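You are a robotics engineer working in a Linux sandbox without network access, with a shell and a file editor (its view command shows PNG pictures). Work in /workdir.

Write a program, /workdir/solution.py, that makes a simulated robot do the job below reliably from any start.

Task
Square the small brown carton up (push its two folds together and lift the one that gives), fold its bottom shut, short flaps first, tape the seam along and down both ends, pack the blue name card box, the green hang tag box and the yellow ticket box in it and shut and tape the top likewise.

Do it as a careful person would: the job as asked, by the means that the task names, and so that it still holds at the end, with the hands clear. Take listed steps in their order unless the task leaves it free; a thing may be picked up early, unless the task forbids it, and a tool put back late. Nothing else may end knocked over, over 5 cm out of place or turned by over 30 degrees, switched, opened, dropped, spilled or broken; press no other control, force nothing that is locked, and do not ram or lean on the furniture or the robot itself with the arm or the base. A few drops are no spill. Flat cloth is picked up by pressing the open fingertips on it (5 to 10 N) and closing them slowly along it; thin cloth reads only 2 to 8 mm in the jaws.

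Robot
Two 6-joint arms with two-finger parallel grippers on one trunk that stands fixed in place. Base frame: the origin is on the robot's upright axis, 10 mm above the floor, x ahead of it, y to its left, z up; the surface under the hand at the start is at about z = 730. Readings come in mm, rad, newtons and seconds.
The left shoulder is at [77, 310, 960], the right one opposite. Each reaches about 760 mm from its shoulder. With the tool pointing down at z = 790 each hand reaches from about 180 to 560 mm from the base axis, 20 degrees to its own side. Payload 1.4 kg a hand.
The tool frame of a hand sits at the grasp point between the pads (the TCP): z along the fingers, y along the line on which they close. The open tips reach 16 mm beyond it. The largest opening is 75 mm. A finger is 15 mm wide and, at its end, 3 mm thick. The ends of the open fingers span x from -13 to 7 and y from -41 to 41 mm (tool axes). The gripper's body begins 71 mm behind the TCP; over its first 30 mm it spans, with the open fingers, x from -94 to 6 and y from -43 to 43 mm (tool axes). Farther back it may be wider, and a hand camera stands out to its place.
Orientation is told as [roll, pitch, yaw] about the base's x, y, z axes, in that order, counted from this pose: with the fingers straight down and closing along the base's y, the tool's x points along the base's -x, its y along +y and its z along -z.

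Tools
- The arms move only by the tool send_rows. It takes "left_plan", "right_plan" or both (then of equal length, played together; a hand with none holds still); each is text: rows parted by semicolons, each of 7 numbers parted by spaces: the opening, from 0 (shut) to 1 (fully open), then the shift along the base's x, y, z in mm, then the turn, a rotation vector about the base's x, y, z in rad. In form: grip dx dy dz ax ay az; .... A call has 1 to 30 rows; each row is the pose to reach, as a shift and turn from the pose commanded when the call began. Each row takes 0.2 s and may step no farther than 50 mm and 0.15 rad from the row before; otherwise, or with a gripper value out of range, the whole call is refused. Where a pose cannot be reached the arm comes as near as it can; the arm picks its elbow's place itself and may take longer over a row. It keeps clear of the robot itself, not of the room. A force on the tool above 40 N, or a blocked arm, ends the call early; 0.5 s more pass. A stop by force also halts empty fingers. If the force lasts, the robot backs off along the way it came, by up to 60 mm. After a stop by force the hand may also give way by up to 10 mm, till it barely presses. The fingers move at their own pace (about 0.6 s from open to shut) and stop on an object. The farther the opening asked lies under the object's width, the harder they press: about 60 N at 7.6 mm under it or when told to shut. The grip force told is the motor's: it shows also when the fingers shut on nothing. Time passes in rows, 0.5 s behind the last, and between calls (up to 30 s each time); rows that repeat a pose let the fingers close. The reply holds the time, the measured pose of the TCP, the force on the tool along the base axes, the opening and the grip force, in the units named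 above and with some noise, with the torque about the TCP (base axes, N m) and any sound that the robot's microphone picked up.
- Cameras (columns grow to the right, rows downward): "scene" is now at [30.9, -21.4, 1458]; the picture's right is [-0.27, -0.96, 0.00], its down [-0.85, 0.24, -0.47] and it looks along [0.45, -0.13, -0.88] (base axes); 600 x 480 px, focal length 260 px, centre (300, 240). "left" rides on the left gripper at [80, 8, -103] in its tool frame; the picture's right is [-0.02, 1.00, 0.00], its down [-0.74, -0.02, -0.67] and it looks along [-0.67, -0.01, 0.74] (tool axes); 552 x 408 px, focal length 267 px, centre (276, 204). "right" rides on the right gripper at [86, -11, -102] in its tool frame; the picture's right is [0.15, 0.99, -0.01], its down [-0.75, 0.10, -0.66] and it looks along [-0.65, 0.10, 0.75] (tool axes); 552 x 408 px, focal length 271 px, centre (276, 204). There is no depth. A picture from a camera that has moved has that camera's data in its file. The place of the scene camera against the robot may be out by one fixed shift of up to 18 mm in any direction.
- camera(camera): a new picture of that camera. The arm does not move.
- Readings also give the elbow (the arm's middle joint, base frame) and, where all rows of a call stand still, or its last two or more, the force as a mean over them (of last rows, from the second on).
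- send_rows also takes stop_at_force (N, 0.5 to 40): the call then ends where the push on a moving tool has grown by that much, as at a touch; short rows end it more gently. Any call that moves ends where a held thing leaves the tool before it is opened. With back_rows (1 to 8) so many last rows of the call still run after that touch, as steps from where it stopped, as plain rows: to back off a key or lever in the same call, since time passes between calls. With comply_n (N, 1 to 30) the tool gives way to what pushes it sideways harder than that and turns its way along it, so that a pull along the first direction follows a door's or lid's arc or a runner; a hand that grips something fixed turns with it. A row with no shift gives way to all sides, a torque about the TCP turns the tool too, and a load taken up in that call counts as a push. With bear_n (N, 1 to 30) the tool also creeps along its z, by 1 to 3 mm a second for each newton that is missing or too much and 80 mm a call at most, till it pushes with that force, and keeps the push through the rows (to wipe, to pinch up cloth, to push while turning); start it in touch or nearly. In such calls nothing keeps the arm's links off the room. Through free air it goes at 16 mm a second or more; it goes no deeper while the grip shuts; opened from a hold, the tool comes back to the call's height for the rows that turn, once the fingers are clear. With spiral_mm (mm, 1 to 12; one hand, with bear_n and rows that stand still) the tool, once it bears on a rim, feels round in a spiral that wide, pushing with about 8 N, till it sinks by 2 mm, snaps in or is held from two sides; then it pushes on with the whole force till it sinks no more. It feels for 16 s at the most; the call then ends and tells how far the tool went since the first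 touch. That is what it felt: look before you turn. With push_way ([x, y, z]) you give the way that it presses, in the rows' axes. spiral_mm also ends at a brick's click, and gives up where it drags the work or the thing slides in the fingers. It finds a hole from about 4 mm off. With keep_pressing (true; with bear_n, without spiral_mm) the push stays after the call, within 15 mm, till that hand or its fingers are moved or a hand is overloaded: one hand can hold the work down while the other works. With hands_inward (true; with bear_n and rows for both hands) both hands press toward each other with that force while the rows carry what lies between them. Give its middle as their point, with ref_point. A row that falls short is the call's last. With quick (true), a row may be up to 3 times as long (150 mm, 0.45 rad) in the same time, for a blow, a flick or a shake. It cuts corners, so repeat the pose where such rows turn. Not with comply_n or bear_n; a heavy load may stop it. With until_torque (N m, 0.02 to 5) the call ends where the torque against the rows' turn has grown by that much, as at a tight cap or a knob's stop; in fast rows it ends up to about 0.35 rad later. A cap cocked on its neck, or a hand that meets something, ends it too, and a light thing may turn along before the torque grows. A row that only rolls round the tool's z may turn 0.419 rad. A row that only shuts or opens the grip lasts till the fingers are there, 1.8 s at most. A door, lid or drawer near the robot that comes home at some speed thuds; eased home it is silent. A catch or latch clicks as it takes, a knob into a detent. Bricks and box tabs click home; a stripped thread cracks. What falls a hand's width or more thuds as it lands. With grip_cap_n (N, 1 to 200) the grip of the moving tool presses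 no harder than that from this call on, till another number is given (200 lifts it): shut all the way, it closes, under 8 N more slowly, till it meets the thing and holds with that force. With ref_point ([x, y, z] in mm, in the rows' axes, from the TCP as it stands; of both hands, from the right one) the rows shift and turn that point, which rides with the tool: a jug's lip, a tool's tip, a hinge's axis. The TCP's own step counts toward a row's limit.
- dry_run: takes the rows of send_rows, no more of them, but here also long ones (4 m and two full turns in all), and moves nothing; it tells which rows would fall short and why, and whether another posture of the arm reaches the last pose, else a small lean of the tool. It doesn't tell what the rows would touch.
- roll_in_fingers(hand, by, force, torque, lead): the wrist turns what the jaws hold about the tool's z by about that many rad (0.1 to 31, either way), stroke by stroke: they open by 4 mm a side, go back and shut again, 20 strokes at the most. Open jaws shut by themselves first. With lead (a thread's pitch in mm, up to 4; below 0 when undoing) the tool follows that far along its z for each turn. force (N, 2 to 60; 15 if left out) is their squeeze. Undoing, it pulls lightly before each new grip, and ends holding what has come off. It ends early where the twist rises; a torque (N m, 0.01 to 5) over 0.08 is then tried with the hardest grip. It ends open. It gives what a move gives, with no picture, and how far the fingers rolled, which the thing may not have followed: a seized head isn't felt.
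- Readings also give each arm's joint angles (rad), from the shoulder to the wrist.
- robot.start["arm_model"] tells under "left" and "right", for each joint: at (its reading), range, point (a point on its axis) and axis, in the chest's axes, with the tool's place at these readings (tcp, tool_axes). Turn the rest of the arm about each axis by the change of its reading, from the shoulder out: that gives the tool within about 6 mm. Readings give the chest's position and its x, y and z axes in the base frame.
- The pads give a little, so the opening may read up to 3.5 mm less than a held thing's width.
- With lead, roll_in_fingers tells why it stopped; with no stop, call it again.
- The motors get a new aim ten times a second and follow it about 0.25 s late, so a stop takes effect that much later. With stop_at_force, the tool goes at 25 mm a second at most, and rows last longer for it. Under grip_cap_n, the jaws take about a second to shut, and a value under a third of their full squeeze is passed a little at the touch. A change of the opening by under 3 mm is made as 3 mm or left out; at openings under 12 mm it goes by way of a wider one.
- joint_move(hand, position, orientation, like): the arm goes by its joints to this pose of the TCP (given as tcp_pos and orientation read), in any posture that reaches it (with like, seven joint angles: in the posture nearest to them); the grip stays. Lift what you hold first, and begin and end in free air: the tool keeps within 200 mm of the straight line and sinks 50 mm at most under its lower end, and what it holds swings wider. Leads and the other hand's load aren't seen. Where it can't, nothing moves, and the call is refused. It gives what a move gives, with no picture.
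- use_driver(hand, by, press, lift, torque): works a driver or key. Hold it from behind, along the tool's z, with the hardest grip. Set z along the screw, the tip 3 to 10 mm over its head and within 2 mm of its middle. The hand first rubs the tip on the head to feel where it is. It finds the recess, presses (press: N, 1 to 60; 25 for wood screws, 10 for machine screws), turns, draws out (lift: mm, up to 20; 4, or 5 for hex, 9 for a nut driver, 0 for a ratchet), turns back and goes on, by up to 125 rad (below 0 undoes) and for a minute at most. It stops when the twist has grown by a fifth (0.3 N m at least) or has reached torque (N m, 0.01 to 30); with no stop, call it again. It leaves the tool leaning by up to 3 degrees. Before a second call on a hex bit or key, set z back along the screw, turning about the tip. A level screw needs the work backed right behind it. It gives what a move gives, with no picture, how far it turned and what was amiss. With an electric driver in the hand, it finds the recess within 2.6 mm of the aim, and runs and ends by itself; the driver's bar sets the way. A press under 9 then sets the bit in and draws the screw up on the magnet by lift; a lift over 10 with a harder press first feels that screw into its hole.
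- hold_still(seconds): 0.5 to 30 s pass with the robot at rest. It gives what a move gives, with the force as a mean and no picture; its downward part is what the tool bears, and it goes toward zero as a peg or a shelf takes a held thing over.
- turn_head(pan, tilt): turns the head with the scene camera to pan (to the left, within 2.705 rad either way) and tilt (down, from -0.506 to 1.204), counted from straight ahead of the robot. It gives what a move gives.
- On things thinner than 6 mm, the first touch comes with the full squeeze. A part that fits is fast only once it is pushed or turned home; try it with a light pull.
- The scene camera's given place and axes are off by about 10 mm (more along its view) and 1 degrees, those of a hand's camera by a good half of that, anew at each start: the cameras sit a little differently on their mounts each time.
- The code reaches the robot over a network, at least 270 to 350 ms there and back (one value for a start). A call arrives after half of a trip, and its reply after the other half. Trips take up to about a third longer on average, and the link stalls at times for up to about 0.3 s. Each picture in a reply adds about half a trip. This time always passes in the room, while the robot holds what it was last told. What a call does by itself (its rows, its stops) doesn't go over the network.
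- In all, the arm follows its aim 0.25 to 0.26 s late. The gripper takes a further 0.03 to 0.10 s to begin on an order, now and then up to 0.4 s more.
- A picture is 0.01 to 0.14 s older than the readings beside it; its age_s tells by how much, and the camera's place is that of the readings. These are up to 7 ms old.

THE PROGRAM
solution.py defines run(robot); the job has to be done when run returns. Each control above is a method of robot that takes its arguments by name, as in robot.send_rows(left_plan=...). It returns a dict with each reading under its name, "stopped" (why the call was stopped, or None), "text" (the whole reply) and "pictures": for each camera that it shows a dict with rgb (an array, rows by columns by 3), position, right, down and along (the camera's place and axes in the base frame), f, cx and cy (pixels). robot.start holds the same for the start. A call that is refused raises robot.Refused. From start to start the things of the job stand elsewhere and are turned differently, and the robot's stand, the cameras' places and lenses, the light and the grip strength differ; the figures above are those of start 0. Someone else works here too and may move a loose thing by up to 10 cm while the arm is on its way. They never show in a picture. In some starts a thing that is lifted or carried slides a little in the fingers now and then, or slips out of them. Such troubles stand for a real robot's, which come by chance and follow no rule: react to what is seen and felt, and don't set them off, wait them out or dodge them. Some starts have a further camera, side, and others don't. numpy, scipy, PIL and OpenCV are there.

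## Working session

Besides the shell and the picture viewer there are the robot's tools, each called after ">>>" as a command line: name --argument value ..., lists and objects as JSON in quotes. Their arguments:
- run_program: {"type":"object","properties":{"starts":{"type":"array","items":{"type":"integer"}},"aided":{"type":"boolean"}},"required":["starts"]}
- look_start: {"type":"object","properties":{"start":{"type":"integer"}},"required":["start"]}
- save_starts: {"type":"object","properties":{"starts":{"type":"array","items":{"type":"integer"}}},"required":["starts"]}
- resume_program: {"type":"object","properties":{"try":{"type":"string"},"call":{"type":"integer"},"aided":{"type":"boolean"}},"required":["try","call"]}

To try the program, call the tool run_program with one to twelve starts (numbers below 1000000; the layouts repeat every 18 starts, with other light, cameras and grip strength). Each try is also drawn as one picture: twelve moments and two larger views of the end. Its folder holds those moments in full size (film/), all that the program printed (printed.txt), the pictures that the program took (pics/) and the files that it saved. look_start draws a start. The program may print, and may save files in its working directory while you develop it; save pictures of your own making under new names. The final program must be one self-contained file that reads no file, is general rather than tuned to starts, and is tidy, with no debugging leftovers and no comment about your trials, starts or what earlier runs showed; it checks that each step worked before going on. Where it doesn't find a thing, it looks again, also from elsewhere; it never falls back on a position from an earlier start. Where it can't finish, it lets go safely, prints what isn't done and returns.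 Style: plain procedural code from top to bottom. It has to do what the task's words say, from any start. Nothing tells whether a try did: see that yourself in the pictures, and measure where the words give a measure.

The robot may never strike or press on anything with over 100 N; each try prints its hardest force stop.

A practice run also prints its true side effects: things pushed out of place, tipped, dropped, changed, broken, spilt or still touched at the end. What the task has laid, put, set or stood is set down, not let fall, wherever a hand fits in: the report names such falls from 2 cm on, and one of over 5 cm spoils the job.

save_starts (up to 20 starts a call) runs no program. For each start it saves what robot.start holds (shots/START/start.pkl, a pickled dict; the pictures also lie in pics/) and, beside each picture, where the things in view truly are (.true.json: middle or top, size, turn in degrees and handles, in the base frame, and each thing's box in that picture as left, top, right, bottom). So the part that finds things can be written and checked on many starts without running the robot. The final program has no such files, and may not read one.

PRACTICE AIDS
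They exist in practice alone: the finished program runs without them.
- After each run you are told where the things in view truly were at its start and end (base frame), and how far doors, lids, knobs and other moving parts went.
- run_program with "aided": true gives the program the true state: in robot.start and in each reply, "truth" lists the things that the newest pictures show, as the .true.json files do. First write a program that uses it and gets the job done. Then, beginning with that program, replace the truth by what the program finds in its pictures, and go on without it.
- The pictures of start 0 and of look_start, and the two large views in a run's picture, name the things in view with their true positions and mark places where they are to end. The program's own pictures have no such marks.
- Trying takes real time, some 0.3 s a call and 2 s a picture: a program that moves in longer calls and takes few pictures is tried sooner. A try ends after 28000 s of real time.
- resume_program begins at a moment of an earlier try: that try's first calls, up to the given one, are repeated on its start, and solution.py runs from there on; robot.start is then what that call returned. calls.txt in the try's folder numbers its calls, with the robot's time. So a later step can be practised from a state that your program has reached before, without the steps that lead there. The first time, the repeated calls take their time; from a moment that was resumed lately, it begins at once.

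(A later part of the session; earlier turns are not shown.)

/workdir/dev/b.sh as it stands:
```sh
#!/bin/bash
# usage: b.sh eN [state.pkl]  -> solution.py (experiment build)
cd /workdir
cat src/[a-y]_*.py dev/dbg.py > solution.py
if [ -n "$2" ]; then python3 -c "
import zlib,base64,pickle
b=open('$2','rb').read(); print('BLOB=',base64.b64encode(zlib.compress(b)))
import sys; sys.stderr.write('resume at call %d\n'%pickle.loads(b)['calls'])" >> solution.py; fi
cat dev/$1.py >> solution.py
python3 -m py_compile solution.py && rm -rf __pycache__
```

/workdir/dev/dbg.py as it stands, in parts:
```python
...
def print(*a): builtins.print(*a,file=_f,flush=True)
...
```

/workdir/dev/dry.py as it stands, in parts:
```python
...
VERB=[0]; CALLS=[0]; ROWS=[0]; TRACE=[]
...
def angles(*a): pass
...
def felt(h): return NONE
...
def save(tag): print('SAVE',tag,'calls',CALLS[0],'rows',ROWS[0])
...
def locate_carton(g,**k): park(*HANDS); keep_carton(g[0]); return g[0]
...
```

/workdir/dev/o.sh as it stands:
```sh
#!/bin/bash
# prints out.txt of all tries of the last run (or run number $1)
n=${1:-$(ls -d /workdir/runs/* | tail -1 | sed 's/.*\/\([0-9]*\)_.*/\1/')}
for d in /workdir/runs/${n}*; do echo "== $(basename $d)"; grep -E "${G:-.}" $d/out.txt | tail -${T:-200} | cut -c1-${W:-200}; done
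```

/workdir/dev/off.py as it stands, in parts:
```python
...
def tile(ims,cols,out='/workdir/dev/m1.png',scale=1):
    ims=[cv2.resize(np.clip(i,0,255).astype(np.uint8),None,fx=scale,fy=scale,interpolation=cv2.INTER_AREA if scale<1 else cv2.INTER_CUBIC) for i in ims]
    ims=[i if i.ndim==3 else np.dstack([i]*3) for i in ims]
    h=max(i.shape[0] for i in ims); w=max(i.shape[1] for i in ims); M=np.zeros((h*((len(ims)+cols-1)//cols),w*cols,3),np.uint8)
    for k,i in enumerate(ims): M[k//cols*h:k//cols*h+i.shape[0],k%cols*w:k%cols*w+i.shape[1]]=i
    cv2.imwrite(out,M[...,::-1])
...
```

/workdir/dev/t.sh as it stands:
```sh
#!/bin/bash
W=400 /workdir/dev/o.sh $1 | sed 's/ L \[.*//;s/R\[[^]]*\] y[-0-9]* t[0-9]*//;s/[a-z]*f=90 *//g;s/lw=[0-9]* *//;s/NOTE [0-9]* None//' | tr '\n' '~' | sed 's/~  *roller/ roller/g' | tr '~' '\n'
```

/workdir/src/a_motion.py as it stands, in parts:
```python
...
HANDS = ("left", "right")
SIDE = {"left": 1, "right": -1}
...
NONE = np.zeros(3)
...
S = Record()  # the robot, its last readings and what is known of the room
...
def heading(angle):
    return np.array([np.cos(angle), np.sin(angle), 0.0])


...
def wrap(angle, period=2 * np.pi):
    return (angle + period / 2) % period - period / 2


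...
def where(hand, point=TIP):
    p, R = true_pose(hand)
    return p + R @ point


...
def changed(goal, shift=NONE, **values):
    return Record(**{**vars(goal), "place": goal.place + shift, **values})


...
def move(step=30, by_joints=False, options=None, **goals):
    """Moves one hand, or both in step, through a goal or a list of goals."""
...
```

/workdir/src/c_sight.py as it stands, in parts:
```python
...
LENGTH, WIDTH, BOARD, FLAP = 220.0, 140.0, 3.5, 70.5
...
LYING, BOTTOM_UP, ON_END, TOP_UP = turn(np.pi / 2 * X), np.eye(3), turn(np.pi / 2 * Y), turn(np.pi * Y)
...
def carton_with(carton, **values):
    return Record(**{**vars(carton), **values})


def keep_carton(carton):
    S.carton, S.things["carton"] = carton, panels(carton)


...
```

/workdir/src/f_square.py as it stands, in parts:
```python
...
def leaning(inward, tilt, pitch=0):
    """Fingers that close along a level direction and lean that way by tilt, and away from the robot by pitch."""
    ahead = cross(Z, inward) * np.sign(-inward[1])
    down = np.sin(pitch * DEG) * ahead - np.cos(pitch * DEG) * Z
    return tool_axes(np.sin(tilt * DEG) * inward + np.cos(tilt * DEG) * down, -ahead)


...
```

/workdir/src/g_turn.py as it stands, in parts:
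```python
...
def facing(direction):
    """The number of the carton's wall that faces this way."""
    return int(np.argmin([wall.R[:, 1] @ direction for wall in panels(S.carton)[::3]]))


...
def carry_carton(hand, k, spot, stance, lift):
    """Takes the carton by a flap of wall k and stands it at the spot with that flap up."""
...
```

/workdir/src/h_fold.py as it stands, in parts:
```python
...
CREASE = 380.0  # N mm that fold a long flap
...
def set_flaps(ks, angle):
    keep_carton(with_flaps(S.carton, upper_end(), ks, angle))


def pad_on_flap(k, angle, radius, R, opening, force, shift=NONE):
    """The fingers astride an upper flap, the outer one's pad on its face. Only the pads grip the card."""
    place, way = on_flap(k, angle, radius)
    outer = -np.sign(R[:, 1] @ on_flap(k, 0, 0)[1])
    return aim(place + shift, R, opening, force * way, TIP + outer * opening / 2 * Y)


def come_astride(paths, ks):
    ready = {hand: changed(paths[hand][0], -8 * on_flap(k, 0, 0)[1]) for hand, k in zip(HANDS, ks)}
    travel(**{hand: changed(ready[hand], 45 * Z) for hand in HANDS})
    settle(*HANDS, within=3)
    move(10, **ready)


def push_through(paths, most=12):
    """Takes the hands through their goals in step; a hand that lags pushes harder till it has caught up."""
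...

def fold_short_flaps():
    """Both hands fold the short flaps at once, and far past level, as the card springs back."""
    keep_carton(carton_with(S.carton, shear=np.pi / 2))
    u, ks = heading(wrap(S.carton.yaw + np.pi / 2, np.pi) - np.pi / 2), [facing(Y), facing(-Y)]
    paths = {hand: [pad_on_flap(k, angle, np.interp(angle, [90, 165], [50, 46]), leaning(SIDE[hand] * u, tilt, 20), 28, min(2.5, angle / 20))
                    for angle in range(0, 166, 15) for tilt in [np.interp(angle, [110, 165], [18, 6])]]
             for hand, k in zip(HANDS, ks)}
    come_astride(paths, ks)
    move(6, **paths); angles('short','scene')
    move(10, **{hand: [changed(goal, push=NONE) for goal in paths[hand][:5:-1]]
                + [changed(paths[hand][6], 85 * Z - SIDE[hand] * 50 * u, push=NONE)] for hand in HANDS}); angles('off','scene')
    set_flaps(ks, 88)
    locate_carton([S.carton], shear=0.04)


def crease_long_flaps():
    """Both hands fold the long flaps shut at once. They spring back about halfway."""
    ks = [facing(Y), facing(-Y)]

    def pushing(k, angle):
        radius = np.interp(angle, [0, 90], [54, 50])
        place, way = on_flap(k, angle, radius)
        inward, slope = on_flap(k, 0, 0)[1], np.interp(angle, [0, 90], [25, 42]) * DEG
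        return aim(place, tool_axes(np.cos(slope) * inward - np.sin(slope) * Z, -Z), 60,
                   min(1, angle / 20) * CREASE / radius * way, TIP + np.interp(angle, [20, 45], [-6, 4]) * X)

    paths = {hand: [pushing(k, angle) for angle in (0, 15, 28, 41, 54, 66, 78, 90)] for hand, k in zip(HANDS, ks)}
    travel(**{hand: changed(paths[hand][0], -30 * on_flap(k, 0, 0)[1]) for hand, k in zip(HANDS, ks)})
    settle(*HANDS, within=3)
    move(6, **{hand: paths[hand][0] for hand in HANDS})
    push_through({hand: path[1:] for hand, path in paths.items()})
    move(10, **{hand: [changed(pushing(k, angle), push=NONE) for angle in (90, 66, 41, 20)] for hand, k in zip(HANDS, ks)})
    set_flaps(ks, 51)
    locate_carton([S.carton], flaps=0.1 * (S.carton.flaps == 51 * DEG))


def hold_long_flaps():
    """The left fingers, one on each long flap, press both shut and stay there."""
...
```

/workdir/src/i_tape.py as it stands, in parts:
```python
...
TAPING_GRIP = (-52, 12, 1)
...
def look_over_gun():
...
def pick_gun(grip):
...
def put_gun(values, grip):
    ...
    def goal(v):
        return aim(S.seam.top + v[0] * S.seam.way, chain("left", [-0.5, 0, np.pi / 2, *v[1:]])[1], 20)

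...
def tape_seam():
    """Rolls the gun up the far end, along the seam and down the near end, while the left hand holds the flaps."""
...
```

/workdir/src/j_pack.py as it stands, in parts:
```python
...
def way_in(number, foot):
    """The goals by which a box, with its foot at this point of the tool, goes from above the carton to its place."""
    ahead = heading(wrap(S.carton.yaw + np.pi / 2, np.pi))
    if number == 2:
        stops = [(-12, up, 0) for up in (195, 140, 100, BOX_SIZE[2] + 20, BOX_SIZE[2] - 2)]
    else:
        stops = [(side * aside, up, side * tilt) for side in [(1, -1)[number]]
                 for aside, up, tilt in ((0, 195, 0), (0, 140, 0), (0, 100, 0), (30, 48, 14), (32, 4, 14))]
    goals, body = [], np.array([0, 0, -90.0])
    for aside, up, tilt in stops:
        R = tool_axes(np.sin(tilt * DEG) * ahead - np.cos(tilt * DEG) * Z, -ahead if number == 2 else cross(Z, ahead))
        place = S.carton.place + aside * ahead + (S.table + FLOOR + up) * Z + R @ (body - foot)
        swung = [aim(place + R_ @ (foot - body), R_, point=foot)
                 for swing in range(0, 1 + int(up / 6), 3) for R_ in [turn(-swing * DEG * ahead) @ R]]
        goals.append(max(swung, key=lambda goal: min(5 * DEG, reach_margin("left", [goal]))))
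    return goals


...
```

```bash
cd /workdir && dev/o.sh | sed 's/ [a-z]*[bw]f*=[-0-9]*//g; s/ t90//' | tr '\n' '~' | sed 's/~  *err/ err/g' | tr '~' '\n'
```

```text
== 063_start22
INSPECT [420.  33.] [88. 87. 90. 88. 90. 88. -0.  0.  0.  0.]
   easiest left [0] of 2 -21
   easiest left [17] of 24 -10
   easiest left [88] of 288 12
NOTE 334 None ["left hand out of reach, approached as far as the arm can: row 6 (row 6: the arm would meet the robot's body; short by 5.0 mm and 0.017 rad)"]
DRAG blue name card box [218.03 115.24 757.7 ] [ 28.47 106.25   0.  ] [ 0.42 -0.   -0.91]
   easiest left [0] of 2 6
blue name card box [100.9   55.32  33.9 ] 58.7 [ 0.06  0.   31.45]
## 352 over 837.1 S[486  34 784] y-92 ftf=5 sh=87 err [-0. -1. -1.] F [ 1.  0. -1.] b[ -3. -21. 211.] y1 t9
## 358 near 846.2 S[487  34 784] y-92 ftf=4 sh=87
## 361 put 849.6 S[487  34 784] y-92 ftf=4 sh=87 err [-2.  2.  2.] F [ 1. -0.  1.] b[27. -2. 22.] y0 t14
## 364 out 860.3 S[487  34 784] y-92 ftf=4 sh=87 err [ 3. -4.  6.] F [ 1. -0. -4.] b[28. -2. 15.] y0 t0
INSPECT [422.  34.] [88. 87. 90. 88. 91. 88. -0.  0.  1.  1.]
   easiest left [0] of 2 23
green hang tag box [97.2  58.67 34.63] 57.8 [-2.17  0.   28.66]
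## 387 over 913.5 S[487  34 784] y-92 ftf=4 sh=87 err [-1.  2. -3.] F [ 0. -0.  2.] b[28. -2. 15.] y0 t0 g[ -2. -19. 206.] y1 t8
## 391 near 919.5 S[487  34 784] y-92 ftf=4 sh=87 err [0. 0. 1.] F [-1.  1. -4.] b[28. -2. 15.] y0 t0 g[-26.  -5.  61.] y1 t13
## 394 put 923.4 S[487  34 784] y-92 ftf=4 sh=87 err [-1.  1. 19.] F [ -0.   0. -11.] b[28. -2. 15.] y0 t0 g[-30.  -2.  37.] y1 t14
## 397 out 932.6 S[487  34 784] y-92 ftf=4 sh=87 err [ 0. -1.  3.] F [-0.  0.  1.] b[28. -2. 15.] y0 t0 g[-36.  -1.  15.] y1 t0
INSPECT [421.  34.] [88. 86. 90. 88. 91. 88. -0.  0. -0.  1.]
   easiest left [0] of 2 47
yellow ticket box [99.65 57.02 34.57] 57.8 [-22.74   0.    30.31]
## 419 over 977.9 S[487  34 784] y-92 ftf=4 sh=87 err [-2.  0. -0.] F [-0.  0.  3.] b[28. -2. 15.] y0 t0 g[-36.  -1.  15.] y1 t0 y[-14.  -6. 208.] y-89 t3
## 424 near 984.2 S[487  34 784] y-92 ftf=4 sh=87
## 427 put 986.8 S[487  34 784] y-92 ftf=4 sh=87
## 429 out 993.9 S[487  34 784] y-92 ftf=4 sh=87
SAVED packed call 436
## 442 short 1030.2 S[487  34 784] y-92 ftf=4 ltf=3 rtf=3 sh=87
## 444 off 1035.7 S[480  34 784] y-93 ftf=4 sh=87
## 447 located 1043.7 S[480  34 784] y-93
SEE [415.  29.] yaw 86.6 shear 87.9 [[90, 88, 91, 88], [0, 88, -1, 88]] share 0.53
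SAVED short call 447
```

```bash
cd /workdir && ls runs/063_start22/pics/*.png | sed 's/.*pics.//' | tr '\n' ' '; python3 - <<'E'
exec(open('/workdir/dev/off.py').read())
F=sorted(glob.glob('/workdir/runs/063_start22/pics/*.png'))
ims=[cv2.imread(f)[...,::-1] for f in F[-7:-3]]+[cv2.resize(cv2.imread(f)[120:324,150:426,::-1],None,fx=2,fy=2) for f in F[-3:-1]]
tile(ims,3,scale=0.9)
E
```

```text
377_scene.png 379_left.png 382_left.png 384_left.png 387_left.png 395_left.png 407_left.png 412_left.png 413_scene.png 415_left.png 416_scene.png 419_left.png 421_left.png 424_left.png 426_left.png 429_left.png 443_left.png 446_left.png 447_scene.png 449_left.png 450_scene.png 453_left.png 455_left.png 458_left.png 460_left.png 462_left.png 476_left.png 480_left.png 481_scene.png 483_left.png 484_scene.png 486_left.png 488_left.png 491_left.png 493_left.png 499_scene.png 501_scene.png 504_scene.png 
```

View /workdir/dev/m1.png

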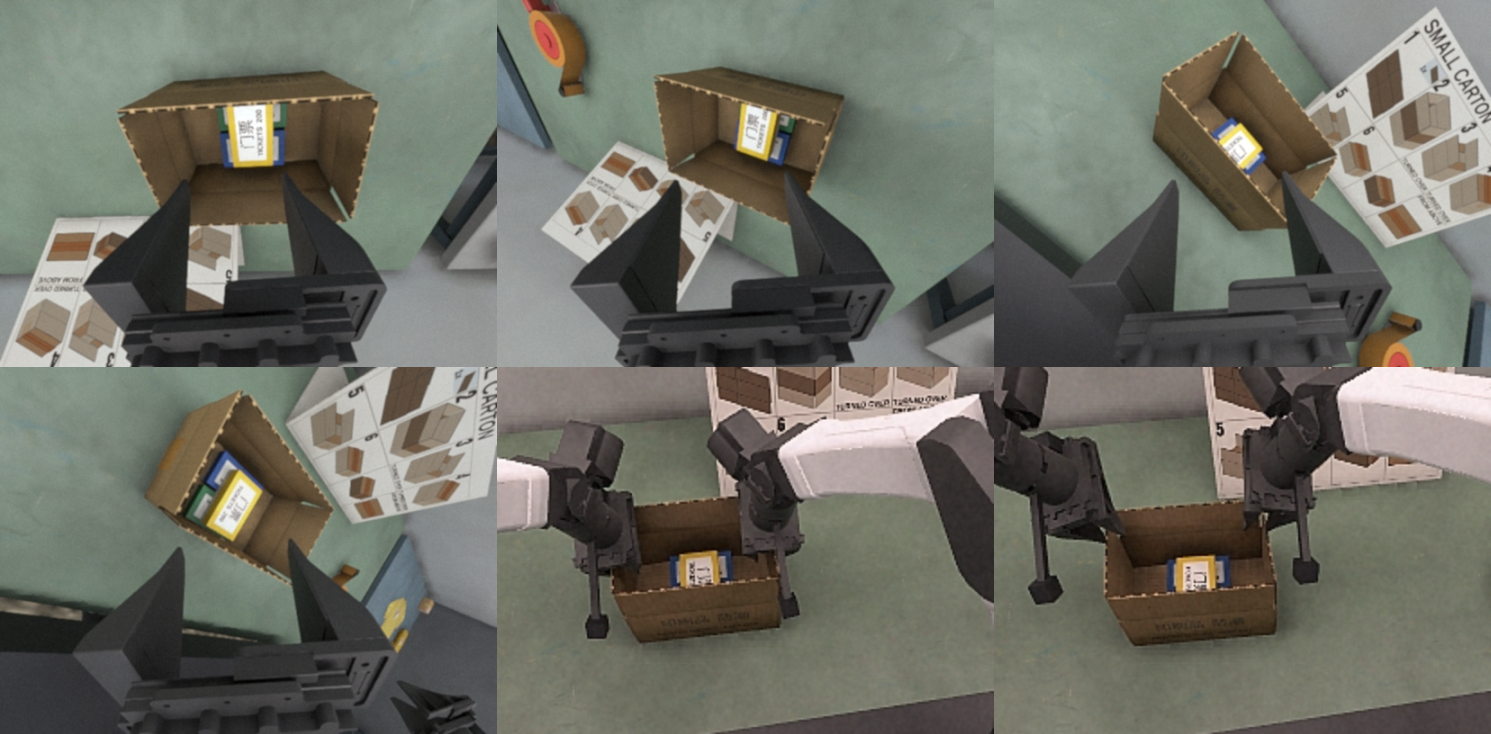

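```bash
cd /workdir; python3 - <<'E'
s=open('src/h_fold.py').read()
a=s.index('def fold_short_flaps'); b=s.index('def crease_long_flaps')
s=s[:a]+'''def fold_short_flaps():
    """Both hands fold the short flaps at once, and far past level, as the card springs back."""
    keep_carton(carton_with(S.carton, shear=np.pi / 2))
    u, ks = heading(wrap(S.carton.yaw + np.pi / 2, np.pi) - np.pi / 2), [facing(Y), facing(-Y)]

    def pushing(hand, k, angle):
        radius, tilt = np.interp(angle, [90, 165], [50, 46]), np.interp(angle, [110, 165], [18, 6])
        return pad_on_flap(k, angle, radius, leaning(SIDE[hand] * u, tilt, 20), np.interp(angle, [90, 120], [28, 12]),
                           min(1, angle / 15) * CREASE * WIDTH / LENGTH / radius)

    paths = {hand: [pushing(hand, k, angle) for angle in range(0, 166, 15)] for hand, k in zip(HANDS, ks)}
    come_astride(paths, ks)
    for i in range(1,11): push_through({hand: path[i:i+1] for hand, path in paths.items()}); angles('short %d'%(15*i),'scene'); print('    ',*[(where(h,S.arm[h].goal.point)-S.arm[h].goal.place).round() for h in HANDS],*[felt(h).round() for h in HANDS])
    move(6, **{hand: path[-1] for hand, path in paths.items()}); angles('short','scene')
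    move(10, **{hand: [changed(goal, push=NONE) for goal in paths[hand][:5:-1]]
                + [changed(paths[hand][6], 85 * Z - SIDE[hand] * 50 * u, push=NONE)] for hand in HANDS}); angles('off','scene')
    set_flaps(ks, 88)
    locate_carton([S.carton], shear=0.04)


'''+s[b:]
open('src/h_fold.py','w').write(s)
s=open('src/j_pack.py').read()
s=s.replace("((0, 195, 0), (0, 140, 0), (0, 100, 0), (30, 48, 14), (32, 4, 14))","((0, 195, 0), (0, 140, 0), (0, 100, 0), (wall, 50, 14), (wall, 4, 14))").replace("    if number == 2:\n",'    wall = (WIDTH - S.now["left_width"]) / 2\n    if number == 2:\n')
open('src/j_pack.py','w').write(s)
E
cat > dev/e33.py <<'E'
def main(robot):
    VERB[0]=0
    fold_short_flaps(); save('short')
    carry_carton('left',facing(X),S.taping,TOP_UP,6); save('T')
    crease_long_flaps(); save('creased')
    look_over_gun(); pick_gun(TAPING_GRIP); save('gun')
    hold_long_flaps(); save('held')
    tape_seam(); angles('end','scene'); save('taped')
    put_gun(S.gun,TAPING_GRIP); locate_carton([S.carton]); save('put')
E
python3 dev/dry.py e33 runs/063_start22/state_packed.pkl | grep -v '^     '
```

```text
   ! 8 push_through:43 fold_short_flaps:64 {'l carton': -4, 'r carton': -3}
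   ! 9 push_through:43 fold_short_flaps:64 {'l carton': -12, 'r carton': -12}
   ! 10 push_through:43 fold_short_flaps:64 {'l carton': -24, 'r carton': -24}
   ! 11 push_through:43 fold_short_flaps:64 {'l carton': -24, 'r carton': -25}
   ! 12 push_through:43 fold_short_flaps:64 {'l carton': -21, 'r carton': -22}
   ! 13 fold_short_flaps:65 main:3 {'l carton': -21, 'r carton': -22}
   ! 14 fold_short_flaps:66 main:3 {'l carton': -24, 'r carton': -24}
SAVE short calls 17 rows 139
SAVE T calls 24 rows 228
   ! 34 push_through:43 crease_long_flaps:87 {'arms': -4, 'l carton': -6, 'r carton': -7}
   ! 35 crease_long_flaps:88 main:5 {'arms': -4, 'l carton': -6, 'r carton': -7}
SAVE creased calls 38 rows 393
SAVE gun calls 44 rows 478
SAVE held calls 52 rows 519
SAVE top calls 67 rows 639
SAVE steady calls 75 rows 739
   ! 77 round_edge:137 tape_seam:186 {'r trunk': -2}
   ! 78 roll:114 press_on:121 {'r trunk': -1}
SAVE down calls 83 rows 781
   ! 84 cut_tape:164 tape_seam:188 {'r trunk': -7}
   ! 85 tape_seam:189 main:8 {'r trunk': -4}
SAVE taped calls 88 rows 841
SAVE put calls 94 rows 945
calls 94 rows 945
```

```bash
cd /workdir && dev/b.sh e33 runs/063_start22/state_packed.pkl
```

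```text
resume at call 436
```

>>> resume_program --try "063_start22" --call 436 --aided true

```text
start 22: the program ran to its end; ended at 1272 s after 140 calls; force stops 0; side effects: small carton back top is still touched; small carton front top is still touched; order gun is still touched; small carton left top is still touched; picture: runs/064_start22/film.png
truly, at the start (base frame, mm): small brown carton middle [332.0, -135.0, 739.0], turned -93.0 degrees; blue name card box middle [216.0, 116.0, 753.0], turned -56.0 degrees; small brown carton inside top [293.0, -133.0, 810.0], turned -93.0 degrees; green hang tag box middle [467.0, 127.0, 753.0], turned -155.0 degrees; yellow ticket box middle [349.0, 198.0, 753.0], turned 151.0 degrees; small brown carton left bottom flap middle [257.0, -91.0, 745.0], turned to 0.0 degrees (shut 90.0, open 0.0); small brown carton front bottom flap middle [251.0, -131.0, 739.0], turned to 0.0 degrees (shut 90.0, open 0.0); small brown carton left wall middle [334.0, -95.0, 745.0], turned to 2.0 degrees (shut 90.0, open 0.0); small brown carton left top flap middle [412.0, -100.0, 745.0], turned to 0.0 degrees (shut 90.0, open 0.0); small brown carton front top flap middle [413.0, -140.0, 739.0], turned to 0.0 degrees (shut 90.0, open 0.0); small brown carton back bottom flap middle [243.0, -270.0, 747.0], turned to 0.0 degrees (shut 90.0, open 0.0); small brown carton back wall middle [324.0, -275.0, 747.0], turned to 178.0 degrees (shut 90.0, open 0.0); small brown carton back top flap middle [405.0, -280.0, 747.0], turned to 0.0 degrees (shut 90.0, open 0.0)
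truly, at the end (base frame, mm): small brown carton middle [414.0, 134.0, 784.0], turned -6.0 degrees; small brown carton left top flap middle [299.0, 74.0, 862.0], turned to 0.3 degrees (shut 90.0, open 0.0); small brown carton front top flap middle [410.0, 99.0, 825.0], turned to 98.4 degrees (shut 90.0, open 0.0); red tape gun middle [491.0, 49.0, 1017.0], turned -6.0 degrees; small brown carton back top flap middle [409.0, 26.0, 825.0], turned to 98.5 degrees (shut 90.0, open 0.0); small brown carton left wall middle [298.0, 74.0, 784.0], turned to 87.3 degrees (shut 90.0, open 0.0); small brown carton left bottom flap middle [334.0, 72.0, 742.0], turned to 89.7 degrees (shut 90.0, open 0.0); small brown carton back wall middle [406.0, -9.0, 784.0], turned to 92.7 degrees (shut 90.0, open 0.0); small brown carton right top flap middle [503.0, 52.0, 857.0], turned to 30.8 degrees (shut 90.0, open 0.0); leaflet middle [698.0, -227.0, 870.0], turned -92.0 degrees
truly, parts that move: small brown carton left bottom flap turns from 90 (shut) to 0 (open) degrees: 0 at the start, 0 to 89.9 on the way, 89.7 at the end; small brown carton front bottom flap turns from 90 (shut) to 0 (open) degrees: 0 at the start, 0 to 90.3 on the way, 90 at the end; small brown carton left wall turns from 90 (shut) to 0 (open) degrees: 2 at the start, 2 to 87.3 on the way, 87.3 at the end; small brown carton left top flap turns from 90 (shut) to 0 (open) degrees: 0 at the start, -1.3 to 2.6 on the way, 0.3 at the end; small brown carton front top flap turns from 90 (shut) to 0 (open) degrees: 0 at the start, 0 to 98.4 on the way, 98.4 at the end; small brown carton back bottom flap turns from 90 (shut) to 0 (open) degrees: 0 at the start, 0 to 90.2 on the way, 90 at the end; small brown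 carton back wall turns from 90 (shut) to 0 (open) degrees: 178 at the start, 92.7 to 178 on the way, 92.7 at the end; small brown carton back top flap turns from 90 (shut) to 0 (open) degrees: 0 at the start, -1.4 to 98.5 on the way, 98.5 at the end
```

```bash
cd /workdir && dev/t.sh | sed 's/ t90//; s/ sh=87//' | tr '\n' '~' | sed 's/~     \[/ [/g' | tr '~' '\n'
```

```text
== 064_start22
## 445 short 15 1027.4 S[487  34 784] y-92 ftf=4 ltf=3 rtf=3 [-1.  6. -1.] [ -3. -10.   0.] [ 0. -9. -3.] [ 1. 12. -7.]
## 451 short 30 1034.0 S[487  34 784] y-92 ftf=4 ltf=3 rtf=3 [-0. 17.  0.] [ -2. -21.  -2.] [  1. -14. -10.] [  1.  14. -11.]
## 457 short 45 1041.2 S[487  34 784] y-92 ftf=4 ltf=2 rtf=3 [-0. 28. -5.] [ -2. -33.  -8.] [  0. -14. -11.] [  1.  13. -11.]
## 463 short 60 1047.9 S[487  34 784] y-92 ftf=4 ltf=2 rtf=3 [ -4.  38. -14.] [ -3. -43. -16.] [ -1. -11. -10.] [ -0.  11. -11.]
## 465 short 75 1050.3 S[487  34 784] y-92 ftf=4 ltf=2 rtf=2 [ -5.  46. -11.] [ -3. -50. -16.] [ 0. -9. -8.] [-0.  9. -8.]
## 467 short 90 1052.2 S[487  34 784] y-92 ftf=4 ltf=2 rtf=2 [ -7.  49. -13.] [ -3. -53.  -4.] [ 1. -9. -8.] [  1.   9. -15.]
## 469 short 105 1054.3 S[487  34 784] y-92 ftf=4 rtf=2 [-7. 48. -1.] [ -3. -52.   9.] [  4.  -9. -16.] [  2.   9. -19.]
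NOTE 470 stopped in row 4 (right hand): the held thing left the tool; the commanded pose is now the measured one ['stopped in row 4 (right hand): the held thing left the tool; the commanded pose is now the measured one']
## 471 short 120 1056.4 S[487  34 784] y-92 ftf=4 rtf=-2 [0. 0. 0.] [0. 0. 0.] [0. 0. 0.] [0. 0. 0.]
## 473 short 135 1060.0 S[487  34 784] y-92 ftf=4 [-8. 36. 19.] [ -3. -40.  27.] [  9.  -7. -28.] [  4.   6. -26.]
## 475 short 150 1062.0 S[487  34 784] y-92 ftf=4 ltf=2 [-7. 29. 25.] [ -2. -31.  34.] [  9.  -4. -28.] [  4.   3. -24.]
## 477 short 1063.9 S[487  34 784] y-92 ftf=4 ltf=2 rtf=3
## 479 off 1070.0 S[482  31 784] y-93 ftf=4
## 482 located 1078.0 S[482  31 784] y-93 
SEE [417.  27.] yaw 86.1 shear 87.6 [[90, 88, 91, 88], [0, 88, -1, 88]] share 0.56
SAVED short call 482
   easiest left [0] of 4 28
## 492 located 1107.6 S[415 135 784] y-6 ftf=2
SEE [426.  57.] yaw 174.5 shear 78.3 [[90, 88, 91, 88], [0, 88, -1, 88]] share 0.51
SAVED T call 492
## 510 located 1157.2 S[415 135 784] y-6 ftf=46
SEE [427.  58.] yaw 174.4 shear 78.3 [[90, 88, 91, 88], [48, 88, 65, 88]] share 0.55
SAVED creased call 510
SAVED gun call 520
 ["left hand out of reach, approached as far as the arm can: row 2 (row 2: the arm would meet the robot's body; short by 6.0 mm and 0.017 rad)"]
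## 533 held 1204.3 S[414 135 784] y-6 btf=98 ftf=98
SAVED held call 533
## 538 -129 F0 [-134.  -10.] 1223.8  S[414 135 784] y-6 btf=98 ftf=98 roller [-132.    0.  -15.] F [-1.1  0.5  6.5]
## 539 -181 F0 [-136.  -65.] 1227.0  S[414 135 784] y-6 btf=98 ftf=98 roller [-134.   -0.  -66.] F [-1.5 -0.2  6.1]
## 540 -181 F0 [-131.  -65.] 1228.2  S[414 135 784] y-6 btf=98 ftf=98 roller [-132.   -1.  -63.] F [-1.6 -1.2  5.1]
## 543 -181 F2 [-126.  -65.] 1231.5  S[414 135 784] y-6 btf=98 ftf=98 roller [-112.    1.  -68.] F [-0.2 -1.8  5.8]
 ['heard: rip']
## 544 -181 F6 [-113.  -65.] 1233.3  S[414 135 784] y-6 btf=98 ftf=98 roller [-108.   -1.  -66.] F [ 4.8 -1.8  3.1]
 ['heard: snap, rip']
## 545 -163 F6 [-108.  -47.] 1234.9  S[414 135 784] y-6 btf=98 ftf=98 roller [-108.   -2.  -47.] F [ 5.  -1.2  4.1]
## 546 -156 F6 [-108.  -40.] 1236.2  S[414 135 784] y-6 btf=98 ftf=98 roller [-108.   -2.  -42.] F [ 5.  -1.2  3.9]
## 548 -153 F6 [-108.  -37.] 1238.2  S[414 135 784] y-6 btf=98 ftf=98 roller [-109.   -1.  -36.] F [ 4.9 -0.6  4.9]
## 549 -150 F6 [-108.  -34.] 1239.3  S[414 135 784] y-6 btf=98 ftf=98 roller [-108.   -1.  -34.] F [ 4.7 -1.6  3.7]
## 550 -147 F6 [-108.  -31.] 1240.3  S[414 135 784] y-6 btf=98 ftf=98 roller [-108.   -1.  -33.] F [ 4.8 -1.5  3.8]
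 ['heard: rip']
## 551 -144 F6 [-108.  -28.] 1241.3  S[414 135 784] y-6 btf=98 ftf=98 rtf=2 roller [-109.   -0.  -29.] F [ 4.9 -1.2  5.1]
 ['heard: rip']
## 555 -88 F0 [-71.   4.] 1249.0  S[414 135 784] y-6 btf=98 ftf=98 rtf=12 roller [-103.    0.   21.] F [ 3.5 -1.5  2.7]
## 558 -88 F2 [-71.  -1.] 1252.7  S[414 135 784] y-6 btf=98 ftf=98 rtf=13 roller [-103.    0.   15.] F [ 4.4 -1.3  2. ]
## 561 -88 F6 [-71.  14.] 1256.5  S[414 135 784] y-6 btf=98 ftf=98 rtf=15 roller [-101.    7.   14.] F [6.3 1.  3.4]
## 564 -88 F8 [-71.  13.] 1259.5  S[414 135 784] y-6 btf=98 ftf=98 rtf=16 roller [-101.   10.   10.] F [6.7 1.2 3.4]
## 567 -84 F8 [-67.  13.] 1262.7  S[414 134 784] y-6 btf=98 ftf=98 rtf=18 roller [-99.  13.  11.] F [6.9 0.5 3.7]
## 570 -80 F8 [-63.  13.] 1265.8  S[414 134 784] y-6 btf=98 ftf=98 rtf=22 roller [-96.  13.  13.] F [7.  0.3 3.6]
## 573 -76 F8 [-59.  13.] 1269.0  S[414 134 784] y-6 btf=98 ftf=98 rtf=30 roller [-90.  11.  16.] F [6.5 0.1 3.5]
## 576 -72 F8 [-55.  13.] 1272.0  S[414 134 784] y-6 btf=98 ftf=98 rtf=31 roller [-87.   9.  21.] F [6.5 0.8 4.4]
  File "solution.py", line 1853, in main
    tape_seam(); angles('end','scene'); save('taped')
  File "solution.py", line 1698, in tape_seam
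    round_edge(-END - 34, -END - 12, -88)
  File "solution.py", line 1659, in round_edge
    press_on(landing)
  File "solution.py", line 1649, in press_on
    raise Failed("the tape does not stick")
<run_path>.Failed: the tape does not stick
SAVED crash call 576
```

```bash
cd /workdir && wc src/*.py && ls dev runs | head -200
```

```text
  297  1698 12280 src/a_motion.py
  227  1242  9887 src/b_room.py
  462  2919 22241 src/c_sight.py
   86   360  3062 src/d_survey.py
  116   668  5289 src/e_boxes.py
  150  1055  7499 src/f_square.py
   77   588  4093 src/g_turn.py
  106   711  5377 src/h_fold.py
  192  1063  8412 src/i_tape.py
   45   332  2361 src/j_pack.py
 1758 10636 80501 total
dev:
aik.py
b.sh
dbg.py
dry.py
e0.py
e1.py
e10.py
e11.py
e12.py
e13.py
e14.py
e15.py
e16.py
e17.py
e18.py
e19.py
e2.py
e20.py
e21.py
e22.py
e23.py
e24.py
e25.py
e26.py
e27.py
e28.py
e29.py
e3.py
e30.py
e31.py
e32.py
e33.py
e4.py
e5.py
e6.py
e7.py
e8.py
e9.py
fake.py
fit1.py
fit2.py
fit3.py
fit4.py
fit5.py
kin.py
m1.png
m2.png
mont.py
mot0.py
o.sh
off.py
old_fold.py
old_stand.py
old_turn.py
plot.py
q5.npy
s1.py
s10.py
s11.py
s12.py
s13.py
s2.py
s3.py
s4.py
s5.py
s6.py
s7.py
s8.py
s9.py
show.sh
t.sh
t1.py
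t10.py
t11.py
t12.py
t2.py
t3.py
t4.py
t5.py
t6.py
t7.py
t8.py
t9.py
tops.py
x_seam.py

runs:
002_start1
003_start2
004_start2
005_start2
006_start4
007_start4
008_start12
008_start30
009_start4
010_start4
011_start4
012_start4
013_start30
014_start30
015_start4
016_start10
017_start1
017_start10
017_start13
017_start14
017_start3
017_start5
018_start0
018_start4
019_start4
020_start4
021_start10
021_start4
022_start4
023_start4
024_start4
025_start4
026_start4
027_start19
027_start22
027_start23
027_start30
028_start23
029_start23
030_start22
031_start22
032_start22
033_start22
034_start22
035_start22
036_start22
037_start22
038_start22
039_start22
040_start22
041_start22
042_start22
043_start22
044_start22
045_start22
046_start22
047_start22
048_start4
049_start22
050_start22
051_start22
052_start22
053_start22
054_start22
055_start22
056_start22
057_start22
058_start22
059_start22
060_start22
061_start22
062_start22
063_start22
064_start22
```

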